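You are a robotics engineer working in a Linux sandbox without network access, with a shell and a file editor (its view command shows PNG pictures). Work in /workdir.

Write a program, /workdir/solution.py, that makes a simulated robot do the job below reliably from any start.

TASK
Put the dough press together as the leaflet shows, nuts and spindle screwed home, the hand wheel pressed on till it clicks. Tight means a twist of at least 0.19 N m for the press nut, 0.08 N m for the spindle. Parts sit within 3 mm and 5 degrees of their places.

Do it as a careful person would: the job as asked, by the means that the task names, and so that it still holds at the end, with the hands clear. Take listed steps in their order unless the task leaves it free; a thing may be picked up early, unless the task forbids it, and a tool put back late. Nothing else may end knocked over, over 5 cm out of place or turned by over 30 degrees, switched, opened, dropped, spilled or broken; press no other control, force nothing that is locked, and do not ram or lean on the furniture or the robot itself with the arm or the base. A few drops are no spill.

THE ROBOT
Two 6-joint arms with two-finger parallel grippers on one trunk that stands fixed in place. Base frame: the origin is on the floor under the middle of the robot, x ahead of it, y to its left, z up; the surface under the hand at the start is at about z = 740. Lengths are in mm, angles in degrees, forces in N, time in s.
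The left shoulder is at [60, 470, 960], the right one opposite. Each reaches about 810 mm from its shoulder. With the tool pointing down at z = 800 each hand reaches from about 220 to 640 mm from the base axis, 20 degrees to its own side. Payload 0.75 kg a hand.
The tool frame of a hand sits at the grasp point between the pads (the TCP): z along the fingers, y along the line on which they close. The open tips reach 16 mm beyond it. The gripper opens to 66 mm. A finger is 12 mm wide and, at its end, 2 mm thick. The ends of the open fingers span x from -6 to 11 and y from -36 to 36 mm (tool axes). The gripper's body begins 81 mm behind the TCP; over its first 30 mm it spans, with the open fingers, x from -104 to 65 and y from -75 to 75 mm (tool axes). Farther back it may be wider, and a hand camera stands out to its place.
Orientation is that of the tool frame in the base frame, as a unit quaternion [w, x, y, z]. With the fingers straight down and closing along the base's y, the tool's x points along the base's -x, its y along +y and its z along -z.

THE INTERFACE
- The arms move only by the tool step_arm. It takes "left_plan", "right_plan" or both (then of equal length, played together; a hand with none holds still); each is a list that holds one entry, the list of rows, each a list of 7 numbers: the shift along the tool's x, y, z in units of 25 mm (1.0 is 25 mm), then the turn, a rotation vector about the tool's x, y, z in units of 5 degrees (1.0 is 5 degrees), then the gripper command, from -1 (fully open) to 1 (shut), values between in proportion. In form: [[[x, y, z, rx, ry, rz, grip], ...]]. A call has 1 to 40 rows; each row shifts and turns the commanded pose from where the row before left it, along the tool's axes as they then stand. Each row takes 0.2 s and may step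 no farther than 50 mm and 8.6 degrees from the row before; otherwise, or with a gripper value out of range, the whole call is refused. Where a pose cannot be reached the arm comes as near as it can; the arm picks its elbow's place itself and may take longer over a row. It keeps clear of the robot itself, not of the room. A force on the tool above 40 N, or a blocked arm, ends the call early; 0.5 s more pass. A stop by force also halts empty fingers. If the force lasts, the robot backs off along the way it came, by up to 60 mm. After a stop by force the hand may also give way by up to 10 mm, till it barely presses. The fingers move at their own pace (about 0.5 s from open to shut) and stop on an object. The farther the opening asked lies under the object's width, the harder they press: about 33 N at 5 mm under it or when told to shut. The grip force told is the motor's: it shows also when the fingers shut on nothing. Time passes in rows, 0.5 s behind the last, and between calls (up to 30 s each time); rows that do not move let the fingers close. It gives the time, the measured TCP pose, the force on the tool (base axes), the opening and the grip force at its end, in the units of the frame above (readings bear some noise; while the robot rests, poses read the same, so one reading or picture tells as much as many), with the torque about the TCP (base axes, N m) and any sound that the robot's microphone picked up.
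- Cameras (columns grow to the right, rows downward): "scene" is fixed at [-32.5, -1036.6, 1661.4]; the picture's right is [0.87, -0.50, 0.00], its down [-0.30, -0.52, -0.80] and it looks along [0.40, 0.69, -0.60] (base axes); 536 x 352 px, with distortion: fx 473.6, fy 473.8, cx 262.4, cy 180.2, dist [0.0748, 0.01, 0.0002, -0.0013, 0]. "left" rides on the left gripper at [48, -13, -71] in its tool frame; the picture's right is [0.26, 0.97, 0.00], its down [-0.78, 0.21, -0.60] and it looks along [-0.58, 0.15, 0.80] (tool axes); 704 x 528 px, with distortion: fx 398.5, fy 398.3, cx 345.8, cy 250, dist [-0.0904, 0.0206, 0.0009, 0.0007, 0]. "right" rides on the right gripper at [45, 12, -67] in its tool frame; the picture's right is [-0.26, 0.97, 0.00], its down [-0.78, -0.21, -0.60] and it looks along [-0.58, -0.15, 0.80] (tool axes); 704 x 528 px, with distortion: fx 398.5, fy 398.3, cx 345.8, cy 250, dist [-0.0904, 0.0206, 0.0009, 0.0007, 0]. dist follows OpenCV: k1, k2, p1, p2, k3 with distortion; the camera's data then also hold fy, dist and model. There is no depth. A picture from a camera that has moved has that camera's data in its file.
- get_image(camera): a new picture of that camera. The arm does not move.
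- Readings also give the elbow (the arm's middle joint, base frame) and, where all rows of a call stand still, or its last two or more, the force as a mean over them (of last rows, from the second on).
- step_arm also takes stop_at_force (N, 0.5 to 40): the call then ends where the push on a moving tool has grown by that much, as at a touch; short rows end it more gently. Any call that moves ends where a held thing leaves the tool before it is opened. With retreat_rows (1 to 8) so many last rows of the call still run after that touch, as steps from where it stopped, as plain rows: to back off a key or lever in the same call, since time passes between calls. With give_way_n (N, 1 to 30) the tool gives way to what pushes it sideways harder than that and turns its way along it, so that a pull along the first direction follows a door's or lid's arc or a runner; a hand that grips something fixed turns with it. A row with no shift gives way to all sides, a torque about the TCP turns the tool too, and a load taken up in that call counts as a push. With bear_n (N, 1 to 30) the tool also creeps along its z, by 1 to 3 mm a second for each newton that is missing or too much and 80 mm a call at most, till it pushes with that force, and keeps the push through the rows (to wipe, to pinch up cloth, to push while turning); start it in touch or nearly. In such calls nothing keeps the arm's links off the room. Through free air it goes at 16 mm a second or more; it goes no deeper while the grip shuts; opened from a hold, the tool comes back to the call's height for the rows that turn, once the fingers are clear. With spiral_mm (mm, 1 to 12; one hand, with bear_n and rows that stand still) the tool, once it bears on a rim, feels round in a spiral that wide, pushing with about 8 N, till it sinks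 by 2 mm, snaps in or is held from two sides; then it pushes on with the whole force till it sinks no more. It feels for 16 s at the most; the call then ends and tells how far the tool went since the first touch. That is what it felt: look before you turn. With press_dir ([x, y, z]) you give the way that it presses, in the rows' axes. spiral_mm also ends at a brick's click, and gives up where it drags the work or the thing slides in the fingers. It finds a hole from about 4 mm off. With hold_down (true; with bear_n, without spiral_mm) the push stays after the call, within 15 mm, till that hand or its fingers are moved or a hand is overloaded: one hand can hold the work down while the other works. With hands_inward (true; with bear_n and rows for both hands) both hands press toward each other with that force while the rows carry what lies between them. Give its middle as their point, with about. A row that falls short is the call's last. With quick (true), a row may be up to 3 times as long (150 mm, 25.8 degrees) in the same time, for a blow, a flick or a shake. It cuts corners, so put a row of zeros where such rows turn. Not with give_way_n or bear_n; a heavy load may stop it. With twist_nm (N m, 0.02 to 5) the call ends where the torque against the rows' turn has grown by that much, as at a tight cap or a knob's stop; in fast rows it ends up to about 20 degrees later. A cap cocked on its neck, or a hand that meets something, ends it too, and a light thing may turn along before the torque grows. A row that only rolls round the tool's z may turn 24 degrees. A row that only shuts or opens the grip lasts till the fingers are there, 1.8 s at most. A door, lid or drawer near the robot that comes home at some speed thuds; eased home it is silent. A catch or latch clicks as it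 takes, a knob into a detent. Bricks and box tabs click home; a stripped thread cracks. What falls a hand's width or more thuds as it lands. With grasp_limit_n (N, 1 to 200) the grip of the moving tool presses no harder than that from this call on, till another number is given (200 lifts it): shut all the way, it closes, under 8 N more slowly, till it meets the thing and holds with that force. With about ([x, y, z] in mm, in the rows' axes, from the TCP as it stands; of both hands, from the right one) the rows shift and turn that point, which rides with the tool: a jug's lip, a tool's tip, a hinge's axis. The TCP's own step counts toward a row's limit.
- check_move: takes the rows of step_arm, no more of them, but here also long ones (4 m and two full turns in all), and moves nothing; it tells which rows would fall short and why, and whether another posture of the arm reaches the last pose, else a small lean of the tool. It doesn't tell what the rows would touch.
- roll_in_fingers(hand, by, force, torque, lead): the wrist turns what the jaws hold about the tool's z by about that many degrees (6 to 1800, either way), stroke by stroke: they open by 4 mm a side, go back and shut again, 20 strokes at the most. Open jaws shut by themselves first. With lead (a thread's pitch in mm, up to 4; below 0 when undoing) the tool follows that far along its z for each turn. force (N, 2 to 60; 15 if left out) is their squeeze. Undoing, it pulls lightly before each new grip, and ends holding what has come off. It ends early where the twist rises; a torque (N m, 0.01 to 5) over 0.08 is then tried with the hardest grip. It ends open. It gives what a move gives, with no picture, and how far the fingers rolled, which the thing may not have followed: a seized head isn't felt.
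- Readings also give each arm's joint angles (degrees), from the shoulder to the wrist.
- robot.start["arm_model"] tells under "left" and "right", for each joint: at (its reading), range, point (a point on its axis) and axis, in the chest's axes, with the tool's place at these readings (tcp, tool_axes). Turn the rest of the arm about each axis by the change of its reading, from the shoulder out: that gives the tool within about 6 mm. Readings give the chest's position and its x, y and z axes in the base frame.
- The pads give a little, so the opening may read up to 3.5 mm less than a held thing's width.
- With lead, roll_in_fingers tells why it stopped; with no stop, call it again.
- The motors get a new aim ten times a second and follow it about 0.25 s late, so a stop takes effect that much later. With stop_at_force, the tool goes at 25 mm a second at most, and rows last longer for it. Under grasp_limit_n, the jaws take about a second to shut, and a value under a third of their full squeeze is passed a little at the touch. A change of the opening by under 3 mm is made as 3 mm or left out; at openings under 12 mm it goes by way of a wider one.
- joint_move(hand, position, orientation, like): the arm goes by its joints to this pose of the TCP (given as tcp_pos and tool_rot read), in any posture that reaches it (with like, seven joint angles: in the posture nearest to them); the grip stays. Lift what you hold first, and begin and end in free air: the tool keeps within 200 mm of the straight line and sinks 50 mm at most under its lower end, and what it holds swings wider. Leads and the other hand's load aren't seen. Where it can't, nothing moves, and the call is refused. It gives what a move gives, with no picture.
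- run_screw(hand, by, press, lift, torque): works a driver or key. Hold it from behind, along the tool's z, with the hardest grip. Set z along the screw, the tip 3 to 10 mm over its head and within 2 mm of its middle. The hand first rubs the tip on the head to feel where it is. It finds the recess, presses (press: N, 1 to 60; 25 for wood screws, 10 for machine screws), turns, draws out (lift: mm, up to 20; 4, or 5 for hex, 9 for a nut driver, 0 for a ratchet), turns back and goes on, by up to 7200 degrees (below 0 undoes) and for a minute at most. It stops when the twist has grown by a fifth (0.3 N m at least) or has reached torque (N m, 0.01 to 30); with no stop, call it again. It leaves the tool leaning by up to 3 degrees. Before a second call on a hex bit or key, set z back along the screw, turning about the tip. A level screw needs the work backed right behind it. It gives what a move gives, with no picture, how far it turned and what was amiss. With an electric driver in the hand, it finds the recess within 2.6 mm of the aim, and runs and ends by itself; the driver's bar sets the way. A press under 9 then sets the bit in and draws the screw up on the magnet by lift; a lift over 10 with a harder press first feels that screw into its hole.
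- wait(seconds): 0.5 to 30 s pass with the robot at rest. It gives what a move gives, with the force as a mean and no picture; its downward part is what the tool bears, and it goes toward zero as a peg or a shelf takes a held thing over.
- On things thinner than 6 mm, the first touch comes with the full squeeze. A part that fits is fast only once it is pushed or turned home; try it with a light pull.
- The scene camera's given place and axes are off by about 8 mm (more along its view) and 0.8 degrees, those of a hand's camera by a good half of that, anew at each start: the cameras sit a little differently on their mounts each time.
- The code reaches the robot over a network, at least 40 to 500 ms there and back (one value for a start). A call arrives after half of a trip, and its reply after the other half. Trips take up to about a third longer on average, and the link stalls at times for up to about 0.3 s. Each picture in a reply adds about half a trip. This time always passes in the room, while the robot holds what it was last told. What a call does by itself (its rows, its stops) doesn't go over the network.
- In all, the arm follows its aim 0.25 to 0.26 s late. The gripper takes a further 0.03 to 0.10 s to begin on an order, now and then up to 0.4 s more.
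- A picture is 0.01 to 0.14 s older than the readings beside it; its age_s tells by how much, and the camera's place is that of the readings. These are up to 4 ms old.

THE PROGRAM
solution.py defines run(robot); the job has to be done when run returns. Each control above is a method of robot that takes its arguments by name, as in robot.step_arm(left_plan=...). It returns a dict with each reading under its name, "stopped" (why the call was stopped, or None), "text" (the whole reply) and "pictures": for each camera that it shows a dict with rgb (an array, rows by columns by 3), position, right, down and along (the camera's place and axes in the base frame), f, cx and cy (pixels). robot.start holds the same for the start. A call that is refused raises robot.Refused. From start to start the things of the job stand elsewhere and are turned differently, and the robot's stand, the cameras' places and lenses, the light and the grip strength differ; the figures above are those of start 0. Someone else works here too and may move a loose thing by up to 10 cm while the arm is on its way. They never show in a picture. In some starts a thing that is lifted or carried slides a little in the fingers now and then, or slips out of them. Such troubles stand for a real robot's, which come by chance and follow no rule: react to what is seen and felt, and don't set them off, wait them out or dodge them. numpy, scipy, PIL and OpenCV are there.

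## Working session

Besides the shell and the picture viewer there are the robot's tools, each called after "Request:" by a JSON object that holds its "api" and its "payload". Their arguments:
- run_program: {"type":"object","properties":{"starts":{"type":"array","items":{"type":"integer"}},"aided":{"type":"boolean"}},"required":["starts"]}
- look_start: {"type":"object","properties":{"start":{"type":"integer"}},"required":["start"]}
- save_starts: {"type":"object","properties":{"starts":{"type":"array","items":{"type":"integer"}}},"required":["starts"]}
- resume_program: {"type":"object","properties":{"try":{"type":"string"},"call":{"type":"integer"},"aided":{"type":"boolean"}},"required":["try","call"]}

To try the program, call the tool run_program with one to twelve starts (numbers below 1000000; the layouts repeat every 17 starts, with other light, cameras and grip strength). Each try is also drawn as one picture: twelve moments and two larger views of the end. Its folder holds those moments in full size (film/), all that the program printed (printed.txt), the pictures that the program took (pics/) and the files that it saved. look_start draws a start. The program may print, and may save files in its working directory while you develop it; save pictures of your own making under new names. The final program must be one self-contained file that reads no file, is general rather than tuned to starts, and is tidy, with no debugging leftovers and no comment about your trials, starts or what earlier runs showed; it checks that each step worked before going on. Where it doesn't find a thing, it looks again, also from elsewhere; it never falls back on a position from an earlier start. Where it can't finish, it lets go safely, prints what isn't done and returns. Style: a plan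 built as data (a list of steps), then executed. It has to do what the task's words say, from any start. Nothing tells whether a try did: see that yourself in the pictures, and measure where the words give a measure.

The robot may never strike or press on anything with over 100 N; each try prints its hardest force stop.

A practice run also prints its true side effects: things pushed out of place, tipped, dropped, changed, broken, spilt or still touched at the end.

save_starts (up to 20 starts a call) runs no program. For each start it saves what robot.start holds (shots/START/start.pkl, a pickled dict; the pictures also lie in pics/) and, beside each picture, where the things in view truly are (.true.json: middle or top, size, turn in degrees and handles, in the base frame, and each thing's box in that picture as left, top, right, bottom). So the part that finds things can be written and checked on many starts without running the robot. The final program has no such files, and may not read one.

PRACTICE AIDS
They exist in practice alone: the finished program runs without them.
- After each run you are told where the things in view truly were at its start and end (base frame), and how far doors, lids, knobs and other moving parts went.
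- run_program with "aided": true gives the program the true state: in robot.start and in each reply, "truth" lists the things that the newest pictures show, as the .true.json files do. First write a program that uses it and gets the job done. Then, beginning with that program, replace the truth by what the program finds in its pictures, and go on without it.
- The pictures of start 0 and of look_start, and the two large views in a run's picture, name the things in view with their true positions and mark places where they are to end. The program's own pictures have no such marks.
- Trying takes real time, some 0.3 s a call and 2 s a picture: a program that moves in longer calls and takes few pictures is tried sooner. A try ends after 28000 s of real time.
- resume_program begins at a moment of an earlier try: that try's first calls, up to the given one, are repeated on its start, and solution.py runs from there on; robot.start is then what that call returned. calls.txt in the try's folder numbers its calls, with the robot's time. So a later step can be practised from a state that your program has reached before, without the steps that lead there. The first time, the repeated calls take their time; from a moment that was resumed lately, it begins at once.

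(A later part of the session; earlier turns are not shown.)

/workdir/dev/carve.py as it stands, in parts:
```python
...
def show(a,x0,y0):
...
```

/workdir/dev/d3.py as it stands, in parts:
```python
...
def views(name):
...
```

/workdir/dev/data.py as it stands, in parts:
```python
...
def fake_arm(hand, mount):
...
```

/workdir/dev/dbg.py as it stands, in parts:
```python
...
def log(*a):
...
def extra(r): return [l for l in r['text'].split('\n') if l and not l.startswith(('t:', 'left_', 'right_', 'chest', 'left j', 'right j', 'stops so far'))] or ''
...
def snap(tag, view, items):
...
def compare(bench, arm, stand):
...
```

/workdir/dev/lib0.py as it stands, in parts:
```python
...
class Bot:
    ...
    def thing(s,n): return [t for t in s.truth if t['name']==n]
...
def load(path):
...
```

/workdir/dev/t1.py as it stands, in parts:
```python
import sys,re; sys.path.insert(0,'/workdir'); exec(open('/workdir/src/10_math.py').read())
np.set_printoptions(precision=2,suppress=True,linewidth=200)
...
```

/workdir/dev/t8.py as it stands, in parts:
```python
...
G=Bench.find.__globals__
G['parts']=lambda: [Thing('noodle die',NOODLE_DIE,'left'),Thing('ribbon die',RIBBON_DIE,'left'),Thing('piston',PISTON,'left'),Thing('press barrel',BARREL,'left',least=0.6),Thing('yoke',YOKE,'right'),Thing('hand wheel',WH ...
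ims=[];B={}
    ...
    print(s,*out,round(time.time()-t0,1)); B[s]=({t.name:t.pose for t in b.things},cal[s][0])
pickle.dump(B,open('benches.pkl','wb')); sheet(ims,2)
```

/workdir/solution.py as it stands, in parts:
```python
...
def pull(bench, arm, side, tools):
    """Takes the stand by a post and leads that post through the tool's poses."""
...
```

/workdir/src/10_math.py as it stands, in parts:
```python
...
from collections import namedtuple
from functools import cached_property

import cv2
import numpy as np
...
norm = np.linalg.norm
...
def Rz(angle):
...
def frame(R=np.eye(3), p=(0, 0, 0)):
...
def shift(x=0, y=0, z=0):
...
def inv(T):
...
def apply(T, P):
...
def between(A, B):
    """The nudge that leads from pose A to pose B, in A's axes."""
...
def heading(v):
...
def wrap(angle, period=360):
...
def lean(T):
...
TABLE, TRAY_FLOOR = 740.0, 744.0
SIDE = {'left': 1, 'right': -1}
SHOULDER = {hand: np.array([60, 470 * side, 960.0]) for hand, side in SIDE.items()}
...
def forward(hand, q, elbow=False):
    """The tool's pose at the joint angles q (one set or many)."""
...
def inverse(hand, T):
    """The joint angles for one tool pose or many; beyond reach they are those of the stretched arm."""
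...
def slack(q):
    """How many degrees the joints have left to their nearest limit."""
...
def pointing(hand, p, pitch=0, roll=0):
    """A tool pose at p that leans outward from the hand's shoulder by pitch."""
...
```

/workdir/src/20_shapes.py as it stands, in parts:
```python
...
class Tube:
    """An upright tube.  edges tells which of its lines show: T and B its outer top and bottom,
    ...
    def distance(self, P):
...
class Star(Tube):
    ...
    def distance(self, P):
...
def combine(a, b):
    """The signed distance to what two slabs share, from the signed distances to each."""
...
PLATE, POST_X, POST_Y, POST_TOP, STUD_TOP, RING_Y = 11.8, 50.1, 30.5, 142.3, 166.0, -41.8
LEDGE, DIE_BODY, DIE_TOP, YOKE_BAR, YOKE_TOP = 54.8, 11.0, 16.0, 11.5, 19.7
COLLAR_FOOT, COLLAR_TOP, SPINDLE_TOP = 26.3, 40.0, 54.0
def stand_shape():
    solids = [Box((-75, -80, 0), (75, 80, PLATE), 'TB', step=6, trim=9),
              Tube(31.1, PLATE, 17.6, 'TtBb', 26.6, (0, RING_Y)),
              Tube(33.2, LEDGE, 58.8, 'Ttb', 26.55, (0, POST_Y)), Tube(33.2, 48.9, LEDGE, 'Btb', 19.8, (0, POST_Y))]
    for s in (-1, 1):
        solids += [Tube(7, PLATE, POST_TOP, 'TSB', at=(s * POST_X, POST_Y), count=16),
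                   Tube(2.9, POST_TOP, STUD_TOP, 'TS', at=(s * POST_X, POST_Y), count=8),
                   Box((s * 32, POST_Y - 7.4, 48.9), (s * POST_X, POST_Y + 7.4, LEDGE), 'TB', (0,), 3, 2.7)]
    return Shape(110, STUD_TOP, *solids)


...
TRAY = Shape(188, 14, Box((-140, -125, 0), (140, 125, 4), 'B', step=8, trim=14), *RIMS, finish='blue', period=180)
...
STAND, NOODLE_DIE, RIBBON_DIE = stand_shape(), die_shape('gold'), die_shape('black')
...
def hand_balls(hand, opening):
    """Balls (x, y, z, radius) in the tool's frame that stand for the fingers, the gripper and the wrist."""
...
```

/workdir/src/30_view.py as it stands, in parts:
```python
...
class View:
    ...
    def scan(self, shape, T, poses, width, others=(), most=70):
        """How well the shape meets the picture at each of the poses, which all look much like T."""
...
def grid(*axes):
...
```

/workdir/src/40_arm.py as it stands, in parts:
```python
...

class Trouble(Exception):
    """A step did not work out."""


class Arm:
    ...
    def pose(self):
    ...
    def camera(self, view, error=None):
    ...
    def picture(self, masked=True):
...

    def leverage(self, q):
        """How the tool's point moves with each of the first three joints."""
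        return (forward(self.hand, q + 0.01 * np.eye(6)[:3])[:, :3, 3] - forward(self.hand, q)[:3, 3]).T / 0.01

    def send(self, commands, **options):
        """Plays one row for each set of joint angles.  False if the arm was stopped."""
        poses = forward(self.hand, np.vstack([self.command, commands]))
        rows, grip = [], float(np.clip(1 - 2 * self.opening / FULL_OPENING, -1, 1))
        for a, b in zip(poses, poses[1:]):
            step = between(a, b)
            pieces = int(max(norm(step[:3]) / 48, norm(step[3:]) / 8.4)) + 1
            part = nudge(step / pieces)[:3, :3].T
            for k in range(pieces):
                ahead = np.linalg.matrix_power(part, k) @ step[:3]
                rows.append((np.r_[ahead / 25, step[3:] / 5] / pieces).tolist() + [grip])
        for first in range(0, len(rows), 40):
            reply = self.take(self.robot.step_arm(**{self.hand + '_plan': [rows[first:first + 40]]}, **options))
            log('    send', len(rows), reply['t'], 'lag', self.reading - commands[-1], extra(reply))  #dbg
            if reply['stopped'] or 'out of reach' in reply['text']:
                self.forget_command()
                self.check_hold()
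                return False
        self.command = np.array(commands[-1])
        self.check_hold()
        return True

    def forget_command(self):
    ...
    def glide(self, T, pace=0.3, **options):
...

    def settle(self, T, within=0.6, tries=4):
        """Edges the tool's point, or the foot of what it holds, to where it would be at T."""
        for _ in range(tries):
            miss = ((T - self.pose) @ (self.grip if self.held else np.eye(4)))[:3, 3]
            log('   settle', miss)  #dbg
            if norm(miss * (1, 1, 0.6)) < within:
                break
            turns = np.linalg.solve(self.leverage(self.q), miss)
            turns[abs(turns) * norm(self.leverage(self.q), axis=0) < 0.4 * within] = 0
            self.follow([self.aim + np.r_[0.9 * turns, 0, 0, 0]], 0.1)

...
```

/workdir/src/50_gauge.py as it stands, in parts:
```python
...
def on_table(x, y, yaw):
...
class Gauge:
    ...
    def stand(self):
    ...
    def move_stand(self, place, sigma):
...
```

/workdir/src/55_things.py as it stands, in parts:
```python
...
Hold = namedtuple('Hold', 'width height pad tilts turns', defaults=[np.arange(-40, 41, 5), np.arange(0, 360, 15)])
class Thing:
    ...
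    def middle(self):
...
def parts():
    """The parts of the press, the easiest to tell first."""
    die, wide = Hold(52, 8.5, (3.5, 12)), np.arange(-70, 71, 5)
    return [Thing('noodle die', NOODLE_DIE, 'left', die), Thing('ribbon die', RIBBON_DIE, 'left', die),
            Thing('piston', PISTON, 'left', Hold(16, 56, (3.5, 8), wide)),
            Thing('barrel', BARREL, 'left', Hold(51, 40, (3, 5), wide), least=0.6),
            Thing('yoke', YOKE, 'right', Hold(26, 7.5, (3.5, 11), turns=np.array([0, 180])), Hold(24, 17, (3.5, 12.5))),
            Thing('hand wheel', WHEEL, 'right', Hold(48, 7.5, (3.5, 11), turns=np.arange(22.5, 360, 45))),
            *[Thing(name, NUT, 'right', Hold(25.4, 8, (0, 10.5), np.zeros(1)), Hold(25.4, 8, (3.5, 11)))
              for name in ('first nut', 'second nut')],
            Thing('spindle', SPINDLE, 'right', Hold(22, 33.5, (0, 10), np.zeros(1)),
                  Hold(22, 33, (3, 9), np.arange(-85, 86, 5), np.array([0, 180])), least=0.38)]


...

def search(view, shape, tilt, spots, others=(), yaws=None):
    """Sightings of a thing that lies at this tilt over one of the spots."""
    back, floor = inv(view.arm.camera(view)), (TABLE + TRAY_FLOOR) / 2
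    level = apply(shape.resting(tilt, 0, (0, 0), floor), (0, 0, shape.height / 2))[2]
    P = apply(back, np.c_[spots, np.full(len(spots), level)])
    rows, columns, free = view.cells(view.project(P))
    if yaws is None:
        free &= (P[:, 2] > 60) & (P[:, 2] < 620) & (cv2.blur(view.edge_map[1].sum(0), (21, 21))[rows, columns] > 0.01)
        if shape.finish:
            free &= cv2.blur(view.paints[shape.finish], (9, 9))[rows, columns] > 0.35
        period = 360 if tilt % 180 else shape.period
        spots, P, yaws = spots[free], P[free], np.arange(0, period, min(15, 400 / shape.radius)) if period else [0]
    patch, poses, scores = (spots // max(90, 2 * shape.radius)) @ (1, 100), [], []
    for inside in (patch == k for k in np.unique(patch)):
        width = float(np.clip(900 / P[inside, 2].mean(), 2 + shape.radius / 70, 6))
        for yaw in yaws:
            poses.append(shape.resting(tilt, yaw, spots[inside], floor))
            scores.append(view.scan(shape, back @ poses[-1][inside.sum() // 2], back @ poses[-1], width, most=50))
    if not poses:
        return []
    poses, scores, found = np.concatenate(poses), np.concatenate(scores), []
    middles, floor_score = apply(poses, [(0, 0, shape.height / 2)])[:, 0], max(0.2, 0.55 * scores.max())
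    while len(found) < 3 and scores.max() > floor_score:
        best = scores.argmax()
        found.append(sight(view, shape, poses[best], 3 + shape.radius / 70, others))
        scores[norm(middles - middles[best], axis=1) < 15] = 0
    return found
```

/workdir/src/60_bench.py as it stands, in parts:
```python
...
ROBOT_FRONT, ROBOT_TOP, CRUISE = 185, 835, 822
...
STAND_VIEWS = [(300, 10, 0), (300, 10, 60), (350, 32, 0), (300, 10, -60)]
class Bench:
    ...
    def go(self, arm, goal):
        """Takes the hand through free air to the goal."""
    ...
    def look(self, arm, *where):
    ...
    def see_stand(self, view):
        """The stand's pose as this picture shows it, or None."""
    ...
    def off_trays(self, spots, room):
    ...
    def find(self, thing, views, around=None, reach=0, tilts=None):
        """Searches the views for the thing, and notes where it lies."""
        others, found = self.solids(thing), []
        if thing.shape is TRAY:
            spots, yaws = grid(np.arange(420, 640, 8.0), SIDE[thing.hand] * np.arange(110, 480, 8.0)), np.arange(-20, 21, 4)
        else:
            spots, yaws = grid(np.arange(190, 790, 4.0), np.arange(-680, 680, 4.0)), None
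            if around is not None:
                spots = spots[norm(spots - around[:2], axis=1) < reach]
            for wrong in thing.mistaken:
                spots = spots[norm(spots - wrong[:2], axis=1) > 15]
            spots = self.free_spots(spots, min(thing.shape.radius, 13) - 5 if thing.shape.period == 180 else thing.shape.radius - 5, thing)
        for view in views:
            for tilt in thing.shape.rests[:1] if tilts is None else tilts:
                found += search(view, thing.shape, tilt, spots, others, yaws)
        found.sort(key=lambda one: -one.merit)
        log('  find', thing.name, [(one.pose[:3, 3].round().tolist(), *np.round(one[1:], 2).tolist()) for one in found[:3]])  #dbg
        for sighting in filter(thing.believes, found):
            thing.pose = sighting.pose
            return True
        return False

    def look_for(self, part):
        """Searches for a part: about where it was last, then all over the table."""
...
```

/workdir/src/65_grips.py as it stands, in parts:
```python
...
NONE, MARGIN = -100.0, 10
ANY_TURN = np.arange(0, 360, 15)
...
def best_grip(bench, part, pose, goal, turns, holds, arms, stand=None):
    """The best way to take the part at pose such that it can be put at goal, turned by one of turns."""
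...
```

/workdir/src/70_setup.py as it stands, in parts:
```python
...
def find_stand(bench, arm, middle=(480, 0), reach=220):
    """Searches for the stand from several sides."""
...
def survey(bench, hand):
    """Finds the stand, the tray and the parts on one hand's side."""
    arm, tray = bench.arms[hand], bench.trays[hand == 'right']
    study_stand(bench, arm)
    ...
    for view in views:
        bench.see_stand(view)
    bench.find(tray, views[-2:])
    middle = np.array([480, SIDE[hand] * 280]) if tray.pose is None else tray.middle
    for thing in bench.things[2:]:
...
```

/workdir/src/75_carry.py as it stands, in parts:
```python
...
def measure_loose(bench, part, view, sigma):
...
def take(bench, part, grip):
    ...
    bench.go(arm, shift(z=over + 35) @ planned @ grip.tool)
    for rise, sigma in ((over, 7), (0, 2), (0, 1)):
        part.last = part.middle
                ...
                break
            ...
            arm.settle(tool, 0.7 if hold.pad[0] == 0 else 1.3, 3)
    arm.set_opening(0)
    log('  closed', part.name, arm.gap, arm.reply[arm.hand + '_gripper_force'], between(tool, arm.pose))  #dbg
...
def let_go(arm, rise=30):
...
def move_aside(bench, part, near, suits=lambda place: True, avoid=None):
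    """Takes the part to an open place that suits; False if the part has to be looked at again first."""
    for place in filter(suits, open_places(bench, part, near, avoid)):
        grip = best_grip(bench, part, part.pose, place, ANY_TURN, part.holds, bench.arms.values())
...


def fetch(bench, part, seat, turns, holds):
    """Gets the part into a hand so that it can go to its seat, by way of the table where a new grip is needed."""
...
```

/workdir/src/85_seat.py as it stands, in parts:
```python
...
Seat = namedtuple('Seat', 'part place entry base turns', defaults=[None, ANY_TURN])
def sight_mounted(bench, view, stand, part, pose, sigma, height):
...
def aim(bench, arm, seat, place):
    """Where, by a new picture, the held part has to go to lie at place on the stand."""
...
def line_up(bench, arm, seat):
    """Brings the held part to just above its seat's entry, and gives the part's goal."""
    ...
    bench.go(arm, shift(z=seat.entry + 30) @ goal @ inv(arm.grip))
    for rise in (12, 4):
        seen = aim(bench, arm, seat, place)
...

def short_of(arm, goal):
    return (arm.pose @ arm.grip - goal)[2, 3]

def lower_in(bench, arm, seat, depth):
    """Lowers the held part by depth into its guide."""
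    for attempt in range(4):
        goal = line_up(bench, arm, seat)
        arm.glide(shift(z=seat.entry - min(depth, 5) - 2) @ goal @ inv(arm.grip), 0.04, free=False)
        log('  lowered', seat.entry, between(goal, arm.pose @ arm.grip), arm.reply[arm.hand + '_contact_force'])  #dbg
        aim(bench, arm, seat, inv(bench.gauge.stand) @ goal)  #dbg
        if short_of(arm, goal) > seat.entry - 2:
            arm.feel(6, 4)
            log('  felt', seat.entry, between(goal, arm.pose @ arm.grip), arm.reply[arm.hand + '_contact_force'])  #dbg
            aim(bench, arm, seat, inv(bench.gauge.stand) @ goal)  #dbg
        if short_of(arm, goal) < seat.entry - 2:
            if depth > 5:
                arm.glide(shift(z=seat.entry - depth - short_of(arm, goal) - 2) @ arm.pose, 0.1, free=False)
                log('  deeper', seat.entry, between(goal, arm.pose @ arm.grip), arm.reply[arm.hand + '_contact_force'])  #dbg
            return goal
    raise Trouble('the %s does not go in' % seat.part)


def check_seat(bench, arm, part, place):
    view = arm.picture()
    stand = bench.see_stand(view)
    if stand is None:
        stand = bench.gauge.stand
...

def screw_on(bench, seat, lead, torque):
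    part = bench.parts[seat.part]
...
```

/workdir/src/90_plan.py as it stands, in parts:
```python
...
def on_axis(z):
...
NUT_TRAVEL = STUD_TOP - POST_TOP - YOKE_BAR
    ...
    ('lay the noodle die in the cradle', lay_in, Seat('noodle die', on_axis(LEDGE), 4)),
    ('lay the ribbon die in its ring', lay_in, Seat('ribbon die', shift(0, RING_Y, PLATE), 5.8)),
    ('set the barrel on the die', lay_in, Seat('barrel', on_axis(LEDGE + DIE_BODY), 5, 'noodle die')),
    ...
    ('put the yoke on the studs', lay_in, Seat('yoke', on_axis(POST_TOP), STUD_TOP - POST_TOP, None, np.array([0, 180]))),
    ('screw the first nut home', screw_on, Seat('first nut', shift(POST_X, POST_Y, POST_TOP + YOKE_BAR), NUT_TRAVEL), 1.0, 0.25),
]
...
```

```bash
cd /workdir
python - <<'EOF'
p='/workdir/src/40_arm.py'; s=open(p).read()
a=s.index('    def settle(')
s=s[:a]+'''    def miss(self, T):
        """How far the tool's point, or the foot of what it holds, is from where it would be at T."""
        return ((T - self.pose) @ (self.grip if self.held else np.eye(4)))[:3, 3]

    def budge(self, step):
        """Shifts the commanded pose, without making up for friction."""
        shares = 1 - np.linspace(1, 0, 5 + int(norm(step) / 4))[1:] ** 1.5
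        return self.send(inverse(self.hand, frame(p=np.outer(shares, step)) @ forward(self.hand, self.command)))

    def creep(self, T, rises, within, more=3):
        """Comes down on T by way of the rises above it, and steers by the readings."""
        for k, rise in enumerate([*rises, *[rises[-1]] * more]):
            miss = self.miss(shift(z=rise) @ T)
            log('   creep', rise, miss)  #dbg
            if k >= len(rises) and norm(miss[:2]) < within and miss[2] > -1.5:
                break
            self.budge(np.r_[0.7 * miss[:2], min(0.8 * miss[2], 0)])

    def yielding(self, force):
        """By how much the joints give under a force at the tool's point."""
        return np.degrees(np.degrees(self.leverage(self.q, 6)).T @ force / 1000 / STIFFNESS)

    def roll(self, angle, step=24, **options):
        """Turns the wrist about the tool's z; a positive angle screws in."""
        angles = np.linspace(0, -SIDE[self.hand] * angle, int(np.ceil(abs(angle) / step)) + 1)[1:]
        return self.send(self.command + np.outer(angles, np.eye(6)[5]), **options)

    @property
    def rolled(self):
        return -SIDE[self.hand] * self.command[5]

    @property
    def twist(self):
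        """The torque with which the wrist screws in."""
        return -self.pose[:3, 2] @ self.reply[self.hand + '_wrist_torque']

    def set_opening(self, opening, **options):
        self.opening = opening
        return self.send([self.command] * 3, **options)

    def feel(self, force, width):
        """Bears down and feels round for an opening."""
        self.send([self.command] * 3, bear_n=force, spiral_mm=width, press_dir=(-self.pose[2, :3]).tolist())
        self.forget_command()
'''
s=s.replace('''    def leverage(self, q):
        """How the tool's point moves with each of the first three joints."""
        return (forward(self.hand, q + 0.01 * np.eye(6)[:3])[:, :3, 3]''','''    def leverage(self, q, joints=3):
        """How the tool's point moves with each of the first joints."""
        return (forward(self.hand, q + 0.01 * np.eye(6)[:joints])[:, :3, 3]''')
s=s.replace('''            step = between(a, b)
            pieces = int(max(norm(step[:3]) / 48, norm(step[3:]) / 8.4)) + 1
''','''            step = between(a, b).round(7)
            pieces = int(max(norm(step[:3]) / 48, norm(step[3:]) / 8.4)) + 1 if step[:5].any() else 1 + int(abs(step[5]) / 24)
''')
s=s.replace('def roll(self, angle, step=24,','def roll(self, angle, step=23.5,')
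s=s.replace('''class Trouble(Exception):''','''STIFFNESS = np.array([43, 265, 227, 10.3, 37, 10.4])  # of the joints, in N m a radian


class Trouble(Exception):''')
open(p,'w').write(s)

p='/workdir/src/75_carry.py'; s=open(p).read()
a=s.index("    for rise, sigma in ((over, 7)"); b=s.index("    arm.set_opening(0)")
s=s[:a]+'''    for sigma in (7, 2):
        part.last = part.middle
        if not measure_loose(bench, part, arm.picture(), sigma):
            part.mistaken += [part.last] * (sigma == 7 and part.doubted)
            part.pose, part.doubted = None, True
            return False
        moved = between(planned, part.pose)
        if norm(moved[:3]) > 18 or norm(moved[3:]) > 12:
            return False
        tool = part.pose @ grip.tool
        if sigma == 7:
            arm.glide(shift(z=over) @ tool, 0.15)
    arm.creep(tool, (over / 2 + 1, 3, 0.5), 0.7 if hold.pad[0] == 0 else 1.3)
'''+s[b:]
s=s.replace('''    """Takes the part to an open place that suits; False if the part has to be looked at again first."""
''','''    """Takes the part to an open place that suits; False if the part has to be looked at again first."""
''')
open(p,'w').write(s)

p='/workdir/src/20_shapes.py'; s=open(p).read()
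s=s.replace("Tube(31.1, PLATE, 17.6, 'TtBb', 26.6, (0, RING_Y)),","Tube(31.1, RING_FLOOR, RING_TOP, 'Ttb', 26.6, (0, RING_Y)), Tube(31.1, PLATE, RING_FLOOR, 'B', at=(0, RING_Y)),")
s=s.replace("LEDGE, DIE_BODY,","RING_FLOOR, RING_TOP, CRADLE_TOP = 14.0, 17.6, 58.8\nLEDGE, DIE_BODY,",1).replace("Tube(33.2, LEDGE, 58.8,","Tube(33.2, LEDGE, CRADLE_TOP,")
open(p,'w').write(s)

p='/workdir/src/55_things.py'; s=open(p).read()
s=s.replace("Hold(22, 33, (3, 9), np.arange(-85, 86, 5), np.array([0, 180])), least=0.38)]","Hold(22, 33, (3, 9), steep), Hold(10.4, 47, (3.5, 11), steep), least=0.38)]")
s=s.replace("die, wide = Hold(52, 8.5, (3.5, 12)), np.arange(-70, 71, 5)","die, wide, steep = Hold(52, 8.5, (3.5, 12)), np.arange(-70, 71, 5), np.arange(-85, 86, 5)")
open(p,'w').write(s)

p='/workdir/src/60_bench.py'; s=open(p).read()
s=s.replace('''        found.sort(key=lambda one: -one.merit)
''','''        if thing.shape is TRAY:
            found = [one._replace(merit=sum(agreement(view, TRAY, one.pose) for view in views)) for one in found]
        found.sort(key=lambda one: -one.merit)
''')
open(p,'w').write(s)
p='/workdir/src/55_things.py'; s=open(p).read()
s=s.replace('''def search(view''','''def agreement(view, shape, T):
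    T = inv(view.arm.camera(view)) @ T
    return view.scan(shape, T, T[None], 4)[0]


def search(view''')
open(p,'w').write(s)
p='/workdir/src/70_setup.py'; s=open(p).read()
s=s.replace("bench.find(tray, views[-2:])","bench.find(tray, views[1:])")
open(p,'w').write(s)
EOF
cat > src/80_stand.py <<'EOF'


# ---------------------------------------------------------------- sliding the stand within reach

POST_HOLD, TRAILER, NEAR_ENOUGH = Hold(14, 94, (4, 0)), 110.0, 24
PLATE_RIM = np.array([(x, y) for x in (-75, -25, 25, 75) for y in (-80, -27, 27, 80) if abs(x) == 75 or abs(y) == 80], float)
Pull = namedtuple('Pull', 'hand side path places cost')


def flat(places, points):
    """Where points of the stand lie when it is at the places (x, y, yaw)."""
    spun = np.exp(1j * np.radians(places[..., 2:])) * (np.asarray(points, float) @ (1, 1j))
    return np.stack([spun.real, spun.imag], -1) + places[..., None, :2]


def shortfall(places):
    """By how much the hands miss the comfortable reach to the seats when the stand is at the places."""
    P = flat(places, [(0, POST_Y), (0, RING_Y), (POST_X, POST_Y), (-POST_X, POST_Y)])
    left, right = (norm(P - SHOULDER[hand][:2], axis=-1) for hand in SIDE)
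    return (np.maximum(left[..., 0] - 558, 0) + 0.15 * np.maximum(left[..., 1] - 540, 0)
            + 2 * np.maximum(right[..., 2:].max(-1) - 545, 0))


def trail(place, side, paths):
    """The stand's places while one post follows each of the paths; it swings round like a trailer."""
    post, yaw, places = np.array([side * POST_X, POST_Y]), np.full(len(paths), place[2]), []
    for k in range(paths.shape[1]):
        step = paths[:, k] - paths[:, max(k - 1, 0)]
        yaw = yaw + np.degrees(norm(step, axis=1) * np.sin(np.radians(yaw + heading((0, 5) - post) - heading(step))) / TRAILER)
        places.append(np.c_[paths[:, k] - flat(np.c_[0 * step, yaw], [post])[:, 0], yaw])
    return np.stack(places, 1)


def plate_distance(places, points):
    """How near the points come to the plate while it goes through the places."""
    d = (np.asarray(points, float) @ (1, 1j) - places[..., :1] - 1j * places[..., 1:2]) * np.exp(-1j * np.radians(places[..., 2:]))
    return combine(abs(d.real) - 75, abs(d.imag) - 80).min(-2)


def pulls(bench, place):
    """The pulls that can begin with the stand at this place.  An arm is strong only toward its shoulder."""
    loose = [part.middle[:2] for part in bench.parts.values() if part.pose is not None and part.seat is None]
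    options, (aside, length) = [], grid((-16, 0, 16), (20, 40, 60, 80, 105, 130, 160)).T
    for hand in SIDE:
        for side in (-1, 1):
            start, other = flat(place, [(side * POST_X, POST_Y), (-side * POST_X, POST_Y)])
            inward = SHOULDER[hand][:2] - start
            if norm(inward) > 742 or abs(wrap(heading(inward) - heading(other - start))) < 52:
                continue
            paths = start + np.linspace(0, 1, 9)[:, None] * (Rz(heading(inward) + aside)[:, :2, 0] * length[:, None])[:, None]
            places = trail(place, side, paths)
            rim = flat(places, PLATE_RIM)
            room = rim[..., 0].min((1, 2)) - ROBOT_FRONT - 8
            for tray in (tray for tray in bench.trays if tray.pose is not None):
                inside = (rim - tray.pose[:2, 3]) @ tray.pose[:2, :2]
                gaps = combine(abs(inside[..., 0]) - 140, abs(inside[..., 1]) - 125).min(2)
                corners = plate_distance(places, apply(tray.pose, grid((-137, 137), (-122, 122), [0]))[:, :2]).min(1)
                room = np.minimum(room, np.minimum(gaps.min(1), corners) + max(0, 8 - gaps[0, 0]))
            cost = 14 + 2 * np.maximum(8 - room, 0) + abs(aside) / 8 + 0.02 * length
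            if loose:
                cost += 12 * (plate_distance(places, loose) < 35).sum(1)
            options += [Pull(hand, side, *one) for one in zip(paths, places, cost)]
    return options


def pull_poses(pull):
    """The tool's poses along the pull, or None if the hand can't do it."""
    for pitch in (50, 44, 38, 32, 26, 20):
        tools = pointing(pull.hand, np.c_[pull.path, np.full(len(pull.path), TABLE + POST_HOLD.height)], pitch)
        tools, balls = tools @ shift(-POST_HOLD.pad[0], 0, -POST_HOLD.pad[1]), hand_balls(pull.hand, 36)
        if min(slack(inverse(pull.hand, tools)).min(), slack(inverse(pull.hand, shift(z=90) @ tools[0])) + 8) > 2 and \
                (STAND.distance(apply(inv(on_table(*pull.places.T)) @ tools, balls[:, :3])) - balls[:, 3]).min() > 3:
            return tools
    return None


def plan_slide(bench):
    """The first pull of the best series of pulls, and the tool's poses for it."""
    def worth(series):
        short = shortfall(series[-1].places[-1])
        return sum(pull.cost for pull in series) + short + 14 * (short > NEAR_ENOUGH - 8)

    beam = [[pull] for pull in pulls(bench, bench.gauge.state[24:]) if pull_poses(pull) is not None]
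    if not beam:
        raise Trouble('no hand can slide the stand')
    done = list(beam)
    for _ in range(4):
        beam = [series + [pull] for series in sorted(beam, key=worth)[:14] for pull in pulls(bench, series[-1].places[-1])]
        done += beam
    best = min(done, key=worth)
    log(' slide plan', worth(best), [(p.hand[0], p.side, (p.path[-1] - p.path[0]).round().tolist(), p.places[-1].round().tolist()) for p in best], shortfall(best[-1].places[-1]))  #dbg
    return best, pull_poses(best[0])


def slide(bench, pull, tools):
    """Takes the stand by a post and leads that post through the tool's poses."""
    arm, post, start = bench.arms[pull.hand], shift(pull.side * POST_X, POST_Y), bench.gauge.stand
    arm.opening = 36
    bench.go(arm, shift(z=90) @ tools[0])
    for rise in (40, 0):
        seen = bench.see_stand(arm.picture())
        if seen is None:
            return
        off = shift(*(seen @ post - start @ post)[:3, 3])
        arm.glide(shift(z=rise) @ off @ tools[0], 0.2)
    arm.creep(off @ tools[0], (0,), 1.5, 0)
    arm.set_opening(0)
    pads, track = (POST_HOLD.pad[0], 0, POST_HOLD.pad[1]), [pull.path[0]]
    first, rest, lead = apply(arm.pose, pads)[:2], arm.command - arm.q, np.zeros(6)
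    goals = inverse(arm.hand, off @ tools[2::2] if norm(pull.path[-1] - pull.path[0]) < 70 else off @ tools[1:])
    for k, q in enumerate([*goals, *[goals[-1]] * 3]):
        if not 8 < arm.gap < 17 or k >= len(goals) and norm(arm.miss(off @ tools[-1])[:2]) < 8:
            break
        free = arm.send(np.linspace(arm.command, q + rest + lead, 6)[1:])
        track.append(apply(arm.pose, pads)[:2] - first + track[0])
        log('  pull', 'miss', arm.miss(forward(arm.hand, q)), 'lead', lead, arm.gap, arm.reply[arm.hand + '_contact_force'])  #dbg
        if not free:
            break
        lead = np.clip(lead + 0.6 * (q - arm.q), -5 - (q - arm.q), 5 - (q - arm.q))
    if not arm.lost:
        arm.send(np.linspace(arm.command, arm.q + rest, 6)[1:])
    arm.set_opening(36)
    arm.glide(shift(z=95) @ arm.pose, 0.25, free=False)
    fine = np.vstack([*[np.linspace(a, b, 4, endpoint=False) for a, b in zip(track, track[1:])], track[-1]])
    bench.gauge.move_stand(trail(pull.places[0], pull.side, fine[None])[0, -1], 15)
    log('  predicted', bench.gauge.state[24:])  #dbg


def clear_way(bench, places):
    """Moves the parts aside that lie on the table where the stand is to pass."""
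    def swept(spots, room):
        return plate_distance(places, spots) < room

    for part in bench.parts.values():
        for _ in range(5):
            if part.seat is None and part.pose is None:
                bench.look_for(part)
            if part.seat is None and bench.off_trays(part.middle[None, :2], -10)[0] and \
                    swept([part.middle[:2]], part.shape.radius + 22)[0]:
                move_aside(bench, part, (300, 300 * SIDE[part.hand]), avoid=swept)


def bring_stand_near(bench):
    """Slides the stand to where both hands reach all its seats from above."""
    for count in range(12):
        log(' stand', bench.gauge.state[24:], shortfall(bench.gauge.state[24:]))  #dbg
        if shortfall(bench.gauge.state[24:]) < NEAR_ENOUGH + max(0, 3 * (count - 4)):
            return
        series, tools = plan_slide(bench)
        clear_way(bench, np.vstack([pull.places for pull in series]))
        slide(bench, series[0], tools)
        arm = bench.arms[series[0].hand]
        find_stand(bench, arm, bench.gauge.state[24:26].copy(), 50)
        bench.see_stand(bench.look(arm, apply(bench.gauge.stand, (0, 0, 50)), *STAND_VIEWS[1]))
    raise Trouble('the stand is not within reach')
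EOF
cat > dev/t10.py <<'EOF'
from data import *
import time, sys
G=Bench.find.__globals__; G['Arm']=lambda robot,h: fake_arm(h,np.eye(4)); G['log']=lambda *a: print(*[round(float(x),1) if isinstance(x,(float,np.floating)) else x.round() if isinstance(x,np.ndarray) else x for x in a[1:]],end=' | ')
B=pickle.load(open('benches.pkl','rb')); M={'press barrel':'barrel','press nut':'first nut','press nut2':'second nut'}
A=(0,POST_Y); DT=LEDGE+DIE_BODY; YK=POST_TOP
SEATS=[('noodle die',shift(*A,LEDGE)),('ribbon die',shift(0,RING_Y,14)),('barrel',shift(*A,DT)),('piston',shift(*A,LEDGE+DIE_TOP+4)),('yoke',shift(*A,YK)),
 ('first nut',shift(POST_X,POST_Y,YK+YOKE_BAR)),('second nut',shift(-POST_X,POST_Y,YK+YOKE_BAR)),('spindle',shift(*A,YK+YOKE_TOP-5)),('hand wheel',shift(*A,YK+YOKE_TOP+14))]
for s,(poses,state) in B.items():
    b=Bench(None); b.stand_found=True; b.gauge.state[24:]=state[24:]; poses={M.get(k,k):v for k,v in poses.items()}
    for t in b.things: t.pose=poses[t.name]
    t0=time.time(); print(s,state[24:].round(),end=' ')
    for k in range(8):
        if shortfall(b.gauge.state[24:])<NEAR_ENOUGH: break
        series,tools=plan_slide(b); b.gauge.state[24:]=series[0].places[-1]; L=G['log']; G['log']=lambda *a: None
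        if k==0: keep=L
        print(series[0].hand[0],round(180-lean(tools[0])),end=', ')
    G['log']=keep
    print('->',b.gauge.state[24:].round(),round(time.time()-t0,1),end='\n      '); t0=time.time()
    for n,seat in SEATS:
        p=b.parts[n]; g=best_grip(b,p,p.pose,b.gauge.stand@seat,np.array([0,180]) if n=='yoke' else ANY_TURN,p.holds[:1] if 'nut' in n else p.holds,b.arms.values()); p.seat=seat
        print(n[:3],'--' if g.score==NONE else '%s%d %.0f/%.0f'%(g.arm.hand[0],[h is g.hold for h in p.holds].index(True),g.score,180-lean(g.tool)),end='; ')
    print(round(time.time()-t0,1))
EOF
cd dev; python t10.py
```

```text
17 [ 504. -121.  280.] 62.9 [('l', -1, [-88.0, 57.0], [459.0, -63.0, 323.0]), ('r', -1, [-132.0, -91.0], [364.0, -98.0, 393.0]), ('l', -1, [-42.0, 96.0], [309.0, -42.0, 351.0])] 9.5 | l 38, r 26, l 26, -> [307. -33. 341.] 3.7
      noo l0 17/5; rib l0 7/30; bar l0 18/10; pis l0 18/0; yok r1 15/15; fir r0 18/0; sec r0 17/0; spi r2 12/75; han r0 17/0; 1.1
18 [ 560. -124.  190.] 295.0 [('r', 1, [-100.0, -32.0], [467.0, -166.0, 178.0])] 249.7 | r 26, r 26, r 20, r 20, r 20, r 20, r 20, r 20, -> [ 289. -255.  180.] 3.6
      noo --; rib --; bar --; pis --; yok r0 16/5; fir r0 17/0; sec r0 15/0; spi r1 12/75; han r0 17/0; 0.9
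19 [493. -38. 246.] 53.6 [('r', 1, [-55.0, -25.0], [464.0, -65.0, 220.0]), ('l', 1, [-121.0, 105.0], [383.0, -19.0, 146.0]), ('l', 1, [-42.0, 43.0], [338.0, 8.0, 130.0])] 0.0 | r 32, l 38, l 26, -> [346.   4. 132.] 3.6
      noo l0 18/5; rib l0 18/0; bar l0 19/0; pis l0 18/0; yok r1 15/15; fir r0 17/0; sec r0 17/0; spi r1 12/55; han r0 17/0; 1.5
20 [592.  -7. 231.] 85.1 [('r', 1, [-98.0, -39.0], [526.0, -60.0, 197.0]), ('l', 1, [-127.0, 97.0], [417.0, -19.0, 136.0]), ('l', 1, [-45.0, 40.0], [369.0, 11.0, 126.0]), ('r', 1, [-14.0, -15.0], [358.0, 5.0, 135.0])] 2.4 | r 32, l 44, l 26, r 32, -> [355.   9. 146.] 4.3
      noo l0 18/5; rib l0 18/0; bar l0 19/0; pis l0 13/30; yok r1 15/15; fir r0 17/0; sec r0 17/0; spi r2 12/50; han r0 17/0; 1.0
21 [513.  -8. 345.] 59.8 [('l', -1, [-69.0, 41.0], [449.0, 37.0, 351.0]), ('r', 1, [-133.0, -90.0], [315.0, -11.0, 310.0]), ('r', -1, [-17.0, -36.0], [312.0, -43.0, 324.0])] 8.2 | l 32, r 32, r 32, -> [312. -43. 324.] 3.6
      noo l0 18/5; rib l0 14/15; bar l0 19/0; pis l0 15/20; yok r1 14/25; fir r0 17/0; sec r0 17/0; spi r1 12/70; han r0 17/0; 1.1
22 [521. -76.  84.] 61.8 [('l', 1, [-70.0, 79.0], [463.0, 9.0, 97.0]), ('r', -1, [-135.0, -86.0], [351.0, -95.0, 67.0]), ('l', 1, [-57.0, 56.0], [315.0, -32.0, 88.0])] 6.6 | l 32, r 26, l 26, -> [315. -32.  88.] 2.6
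      noo l0 18/5; rib l0 17/5; bar l0 19/0; pis l0 17/5; yok r0 16/0; fir r0 17/0; sec r0 17/0; spi r2 12/55; han r0 17/0; 1.3
23 [533. -15. 254.] 68.8 [('r', 1, [-55.0, -24.0], [506.0, -38.0, 226.0]), ('l', 1, [-129.0, 95.0], [423.0, 3.0, 151.0]), ('r', 1, [-45.0, -39.0], [374.0, -19.0, 169.0]), ('l', 1, [-27.0, 53.0], [350.0, 6.0, 141.0])] 0.0 | r 32, l 44, l 26, r 32, -> [350.  14. 153.] 4.3
      noo l0 18/5; rib l0 18/0; bar l0 19/0; pis l0 18/5; yok r1 16/0; fir r0 17/0; sec r0 17/0; spi r1 12/65; han r0 17/0; 1.2
24 [407.  28. 287.] 51.5 [('r', 1, [-87.0, -58.0], [366.0, -11.0, 235.0]), ('l', 1, [-92.0, 91.0], [324.0, 45.0, 172.0]), ('r', -1, [-22.0, -34.0], [318.0, 25.0, 152.0])] 0.0 | r 26, l 26, r 32, -> [318.  25. 152.] 2.8
      noo l0 17/5; rib l0 18/0; bar l0 19/0; pis l0 18/0; yok r1 16/0; fir r0 17/0; sec r0 17/0; spi r2 10/35; han r0 17/0; 1.1
25 [599. 147.  93.] 283.7 [('l', 1, [-39.0, 9.0], [571.0, 164.0, 107.0]), ('l', 1, [-155.0, 38.0], [428.0, 225.0, 133.0]), ('r', -1, [-117.0, -110.0], [358.0, 105.0, 85.0]), ('r', -1, [-71.0, -143.0], [282.0, -36.0, 89.0])] 4.6 | l 32, l 20, l 20, l 20, r 50, r 44, r 32, r 26, -> [299.   8. 110.] 4.2
      noo l0 18/5; rib l0 18/0; bar l0 19/0; pis l0 16/15; yok r1 9/40; fir r0 17/0; sec r0 15/0; spi r2 12/70; han r0 16/5; 1.1
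26 [531.   1. 274.] 66.0 [('r', 1, [-119.0, -53.0], [470.0, -46.0, 214.0]), ('l', 1, [-123.0, 103.0], [382.0, -3.0, 143.0]), ('l', 1, [-14.0, 14.0], [367.0, 6.0, 138.0])] 11.8 | r 32, l 32, l 32, -> [367.   6. 138.] 3.1
      noo l0 18/5; rib l0 17/0; bar l0 19/0; pis l0 18/0; yok r1 16/5; fir r0 16/0; sec --; spi r2 12/40; han r0 16/0; 1.2
27 [491. -21. 268.] 54.2 [('r', 1, [-79.0, -69.0], [454.0, -84.0, 225.0]), ('l', 1, [-119.0, 107.0], [380.0, -33.0, 150.0]), ('l', 1, [-55.0, 58.0], [321.0, 3.0, 127.0])] 0.0 | r 26, l 44, l 32, -> [336.  -7. 132.] 3.1
      noo l0 18/5; rib l0 18/0; bar l0 18/5; pis l0 17/10; yok r1 17/0; fir r0 17/0; sec r0 17/0; spi r2 9/40; han r0 16/0; 1.1
28 [502.  57. 285.] 55.4 [('r', 1, [-92.0, -51.0], [458.0, 24.0, 233.0]), ('l', 1, [-129.0, 94.0], [381.0, 68.0, 157.0]), ('r', 1, [-71.0, -77.0], [300.0, 16.0, 184.0])] 0.0 | r 38, l 26, r 26, -> [300.  16. 184.] 3.6
      noo l0 17/5; rib l0 18/0; bar l0 18/0; pis l0 18/0; yok r1 16/0; fir r0 16/0; sec r0 17/0; spi r2 12/70; han r0 17/0; 1.2
29 [607. 115. 264.] 124.4 [('l', 1, [-99.0, 35.0], [558.0, 150.0, 214.0]), ('r', 1, [-103.0, -123.0], [463.0, 23.0, 205.0]), ('l', 1, [-127.0, 97.0], [361.0, 62.0, 140.0]), ('r', 1, [-43.0, -96.0], [308.0, 10.0, 185.0])] 0.0 | l 38, l 26, l 20, r 32, r 26, -> [284. -21.  95.] 4.0
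      noo l0 18/5; rib l0 18/0; bar l0 19/0; pis l0 15/20; yok r1 15/15; fir --; sec r0 16/0; spi r2 5/75; han r0 16/0; 0.8
30 [413. -22. 292.] 74.7 [('r', 1, [-91.0, -52.0], [368.0, -50.0, 240.0]), ('l', 1, [-111.0, 115.0], [315.0, 21.0, 164.0])] 0.0 | r 26, l 26, -> [315.  21. 164.] 1.6
      noo l0 17/5; rib l0 18/0; bar l0 18/0; pis l0 18/0; yok r1 14/25; fir r0 17/0; sec r0 17/0; spi --; han r0 17/0; 0.8
31 [444.  15. 111.] 46.4 [('r', 1, [-121.0, -105.0], [331.0, -30.0, 173.0]), ('l', -1, [-30.0, 52.0], [292.0, 7.0, 189.0])] 0.0 | r 26, l 32, -> [292.   7. 189.] 2.0
      noo l0 17/5; rib l0 19/0; bar l0 18/0; pis l0 19/0; yok r1 16/5; fir r0 17/0; sec r0 17/0; spi r1 12/75; han r0 17/0; 1.3
32 [469. 123.  32.] 53.9 [('r', -1, [-95.0, -89.0], [368.0, 60.0, 59.0]), ('r', -1, [-59.0, -116.0], [295.0, -39.0, 81.0])] 6.7 | r 32, r 26, -> [295. -39.  81.] 1.5
      noo l0 18/5; rib l0 17/5; bar l0 19/0; pis l0 18/0; yok r1 14/20; fir r0 15/0; sec --; spi r1 13/70; han r0 17/0; 1.0
33 [566. -25. 269.] 92.8 [('r', 1, [-150.0, -56.0], [481.0, -85.0, 200.0]), ('l', 1, [-120.0, 106.0], [382.0, -39.0, 135.0]), ('l', 1, [-56.0, 57.0], [321.0, 4.0, 121.0])] 0.0 | r 32, l 44, l 26, -> [336.  -7. 124.] 2.9
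      noo l0 18/5; rib l0 18/0; bar l0 18/5; pis l0 16/15; yok r1 16/10; fir r0 17/0; sec r0 17/0; spi --; han r0 17/0; 1.0
```

```bash
cd /workdir
python - <<'EOF'
p='/workdir/src/80_stand.py'; s=open(p).read()
s=s.replace("grid((-16, 0, 16), (20,","grid((-26, -14, 0, 14, 26), (20,").replace("norm(inward) > 742","norm(inward) > 780").replace("abs(aside) / 8 + 0.02 * length","(aside / 8) ** 2 + 0.02 * length")
s=s.replace("for pitch in (50, 44, 38, 32, 26, 20):","for pitch in (38, 32, 44, 26, 50, 56, 62, 20):")
a=s.index("    beam = [[pull] for pull in pulls"); b=s.index("    best = min(done")
s=s[:a]+'''    beam, done = [[]], []
    for _ in range(5):
        longer = [series + [pull] for series in beam
                  for pull in pulls(bench, series[-1].places[-1] if series else bench.gauge.state[24:])]
        beam = list(islice((series for series in sorted(longer, key=worth) if pull_poses(series[-1]) is not None), 16))
        done += beam
    if not done:
        raise Trouble('no hand can slide the stand')
'''+s[b:]
open(p,'w').write(s)
p='/workdir/src/10_math.py'; s=open(p).read()
s=s.replace("from functools import cached_property\n","from functools import cached_property\nfrom itertools import islice\n")
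open(p,'w').write(s)
EOF
cd dev; python t10.py | grep -v "^   " | sed 's/\[(.*)\]//' 
```

```text
17 [ 504. -121.  280.] 74.5  8.9 | l 38, r 26, l 26, -> [308. -30. 341.] 2.8
18 [ 560. -124.  190.] 118.7  4.4 | r 26, l 44, l 26, -> [304. -29.  99.] 4.4
19 [493. -38. 246.] 49.9  4.9 | r 26, l 32, -> [327. -22. 117.] 1.8
20 [592.  -7. 231.] 73.2  3.4 | r 32, l 32, l 32, -> [352.  -3. 125.] 3.2
21 [513.  -8. 345.] 52.4  6.0 | l 32, r 32, -> [311. -32. 322.] 1.9
22 [521. -76.  84.] 71.1  5.6 | l 32, r 26, l 26, -> [325. -26.  98.] 3.1
23 [533. -15. 254.] 102.2  6.0 | r 26, l 32, -> [336. -13. 128.] 1.8
24 [407.  28. 287.] 58.7  0.4 | r 26, l 26, r 32, -> [323.  27. 153.] 4.0
25 [599. 147.  93.] 267.5  0.0 | l 26, l 20, r 38, r 26, -> [291. -25.  94.] 8.5
26 [531.   1. 274.] 53.9  5.8 | r 32, l 26, -> [351.  11. 134.] 1.0
27 [491. -21. 268.] 48.4  1.0 | r 26, l 32, -> [340.  -3. 136.] 1.0
28 [502.  57. 285.] 72.0  0.0 | r 32, l 26, -> [329.  15. 147.] 1.1
29 [607. 115. 264.] 124.0  0.0 | l 38, l 26, r 32, r 26, -> [295.  -3. 104.] 2.0
30 [413. -22. 292.] 44.4  0.0 | r 26, l 26, -> [317.  13. 153.] 1.0
31 [444.  15. 111.] 40.7  12.9 | r 26, -> [317. -14. 166.] 0.5
32 [469. 123.  32.] 50.7  3.8 | r 32, r 26, -> [293. -22.  87.] 0.8
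33 [566. -25. 269.] 94.7  0.0 | r 32, l 32, l 26, -> [325.   3. 120.] 1.6
```

```bash
cd /workdir
python - <<'EOF'
p='/workdir/src/85_seat.py'; s=open(p).read()
a=s.index("    for rise in (12, 4):"); b=s.index("def short_of")
s=s[:a]+'''    for rise in (13, None):
        seen = aim(bench, arm, seat, place)
        goal = goal if seen is None else seen
        if rise:
            arm.glide(shift(z=seat.entry + rise) @ goal @ inv(arm.grip), 0.1)
    arm.creep(shift(z=seat.entry) @ goal @ inv(arm.grip), (7, 4, 2.5), 0.45)
    return goal


'''+s[b:]
a=s.index("def lower_in"); b=s.index("def check_seat")
s=s[:a]+'''def lower_in(bench, arm, seat, depth):
    """Lowers the held part by depth into its guide."""
    def sink(by):
        miss = arm.miss(shift(z=seat.entry - by) @ goal @ inv(arm.grip))
        arm.budge(np.r_[0.6 * miss[:2], miss[2] - 2.5])
        log('  sunk', seat.entry, between(goal, arm.pose @ arm.grip), arm.reply[arm.hand + '_contact_force'])  #dbg

    for attempt in range(4):
        goal = line_up(bench, arm, seat)
        sink(min(depth, 5))
        if short_of(arm, goal) > seat.entry - 2.5:
            sink(min(depth, 5))
        if short_of(arm, goal) > seat.entry - 2:
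            arm.feel(6, 4)
            log('  felt', seat.entry, between(goal, arm.pose @ arm.grip), arm.reply[arm.hand + '_contact_force'])  #dbg
        if short_of(arm, goal) < seat.entry - 2:
            if depth > 6:
                sink(depth)
            return goal
    raise Trouble('the %s does not go in' % seat.part)


'''+s[b:]
s=s[:s.index("def screw_on")]+'''def watch(bench, arm, part, place):
    view = arm.picture()
    stand = bench.see_stand(view)
    stand = bench.gauge.stand if stand is None else stand
    sighting = sight_mounted(bench, view, stand, part, place, 0.7, 2)
    log('  watch', part.name, sighting[1:], between(stand @ place, sighting.pose), 'z', (inv(stand) @ sighting.pose)[2, 3], 'tcp', apply(inv(stand), arm.pose[:3, 3]))
    snap('watch', view, [(STAND, stand), (part.shape, sighting.pose)])
    compare(bench, arm, stand)
    return shift(*place[:2, 3], (inv(stand) @ sighting.pose)[2, 3])


def strokes(bench, arm, part, place, limit, most):
    width = arm.hold.width
    for k in range(16):
        arm.set_opening(0, grasp_limit_n=limit)
        z = arm.pose[2, 3]
        free = arm.roll(160 - arm.rolled, twist_nm=0.14)
        log('  stroke', k, free, 'twist', arm.twist, 'rolled', arm.rolled, 'lag', arm.reading - arm.command, 'dz', arm.pose[2, 3] - z, arm.gap, arm.reply[arm.hand + '_gripper_force'], extra(arm.reply))
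        if not free or arm.twist > 0.09:
            break
        arm.set_opening(width + 9)
        arm.roll(-160 - arm.rolled)
        place = watch(bench, arm, part, place)
        miss = arm.miss(bench.gauge.stand @ place @ shift(z=arm.hold.height + arm.hold.pad[1]))
        arm.budge(np.r_[0, 0, min(miss[2], 0)])
    arm.set_opening(width + 9, grasp_limit_n=200)
    arm.roll(-100 - arm.rolled)
    place = watch(bench, arm, part, place)
    arm.set_opening(0)
    for k in range(22):
        arm.roll(1.5 if k < 10 else 6)
        log('  tighten', k, 'twist', round(arm.twist, 3), 'rolled', arm.rolled, 'lag', arm.reading - arm.command, arm.gap, extra(arm.reply))
        if arm.twist > most:
            break
    arm.set_opening(width + 9)
    arm.glide(shift(z=30) @ arm.pose, 0.15, free=False)
    return watch(bench, arm, part, place)


def screw_on(bench, seat, limit, most):
    part = bench.parts[seat.part]
    arm = fetch(bench, part, seat.place, seat.turns, part.holds[:1])
    goal = lower_in(bench, arm, seat, 6)
    place = shift(z=short_of(arm, goal)) @ seat.place
    arm.held = None
    part.seat = strokes(bench, arm, part, place, limit, most)


def screw_spindle(bench, seat, limit, most):
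    part = bench.parts[seat.part]
    arm = fetch(bench, part, shift(z=seat.entry - 3) @ seat.place, seat.turns, part.holds[1:])
    goal = lower_in(bench, arm, seat, 9)
    place = shift(z=short_of(arm, goal)) @ seat.place
    let_go(arm, 45)
    place = watch(bench, arm, part, place)
    arm.hold, arm.opening = part.holds[0], 34
    tool = bench.gauge.stand @ place @ shift(z=arm.hold.height + arm.hold.pad[1])
    tool = pointing(arm.hand, tool[:3, 3], 0, -120)
    part.seat = place
    bench.go(arm, shift(z=50) @ tool)
    place = watch(bench, arm, part, place)
    tool[:3, 3] = (bench.gauge.stand @ place @ shift(z=arm.hold.height + arm.hold.pad[1]))[:3, 3]
    arm.glide(shift(z=20) @ tool, 0.1)
    arm.creep(tool, (10, 4, 0.5), 0.6)
    part.seat = strokes(bench, arm, part, place, limit, most)


def press_on(bench, seat):
    part = bench.parts[seat.part]
    seat = seat._replace(place=bench.parts[seat.base].seat @ shift(z=COLLAR_TOP))
    arm = fetch(bench, part, seat.place, seat.turns, part.holds)
    goal = lower_in(bench, arm, seat, seat.entry)
    base = arm.command.copy()
    for force in range(5, 41, 5):
        free = arm.send(np.linspace(arm.command, base + arm.yielding((0, 0, -force)), 4)[1:])
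        log('  press', force, between(goal, arm.pose @ arm.grip), arm.reply[arm.hand + '_contact_force'], extra(arm.reply), [k for k in arm.reply if not k.startswith(('left', 'right'))])
        if not free or 'click' in arm.reply['text']:
            break
    if free:
        arm.send(np.linspace(arm.command, base, 4)[1:])
    place = seat.place @ frame(Rz(heading((inv(bench.gauge.stand) @ goal)[:2, 0])))
    let_go(arm, 40)
    part.seat = place
    check_seat(bench, arm, part, place)
'''
open(p,'w').write(s)
p='/workdir/src/90_plan.py'; s=open(p).read()
s=s.replace("shift(0, RING_Y, PLATE), 5.8)","shift(0, RING_Y, RING_FLOOR), RING_TOP - RING_FLOOR)")
s=s.replace("NUT_TRAVEL), 1.0, 0.25),","""NUT_TRAVEL), 10, 0.3),
    ('screw the second nut home', screw_on, Seat('second nut', shift(-POST_X, POST_Y, POST_TOP + YOKE_BAR), NUT_TRAVEL), 200, 2),
    ('screw the spindle home', screw_spindle, Seat('spindle', on_axis(POST_TOP + YOKE_TOP - COLLAR_FOOT), COLLAR_FOOT, 'yoke'), 10, 2),
    ('press the hand wheel on', press_on, Seat('hand wheel', on_axis(0), SPINDLE_TOP - COLLAR_TOP, 'spindle')),""")
open(p,'w').write(s)
EOF
python dev/build.py
cat > dev/show.sh <<'EOF'
#!/bin/bash
# show.sh RUN FROMSTEP TOSTEP [exclude regex]
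f=$(ls -d /workdir/runs/$1*| head -1)/log.txt
awk -v a=$2 -v b=$3 '/^=== STEP/{s=$3} s>=a && s<=b' $f | grep -v -E "^    send [^']*$|snap|route|regain${4:+|$4}" | sed 's/np.float64//g' | sed -E 's/([0-9]\.[0-9]{2})[0-9]+/\1/g; s/  +/ /g' | cut -c1-${W:-300}
EOF
chmod +x dev/show.sh
```

```text
1813 lines
```

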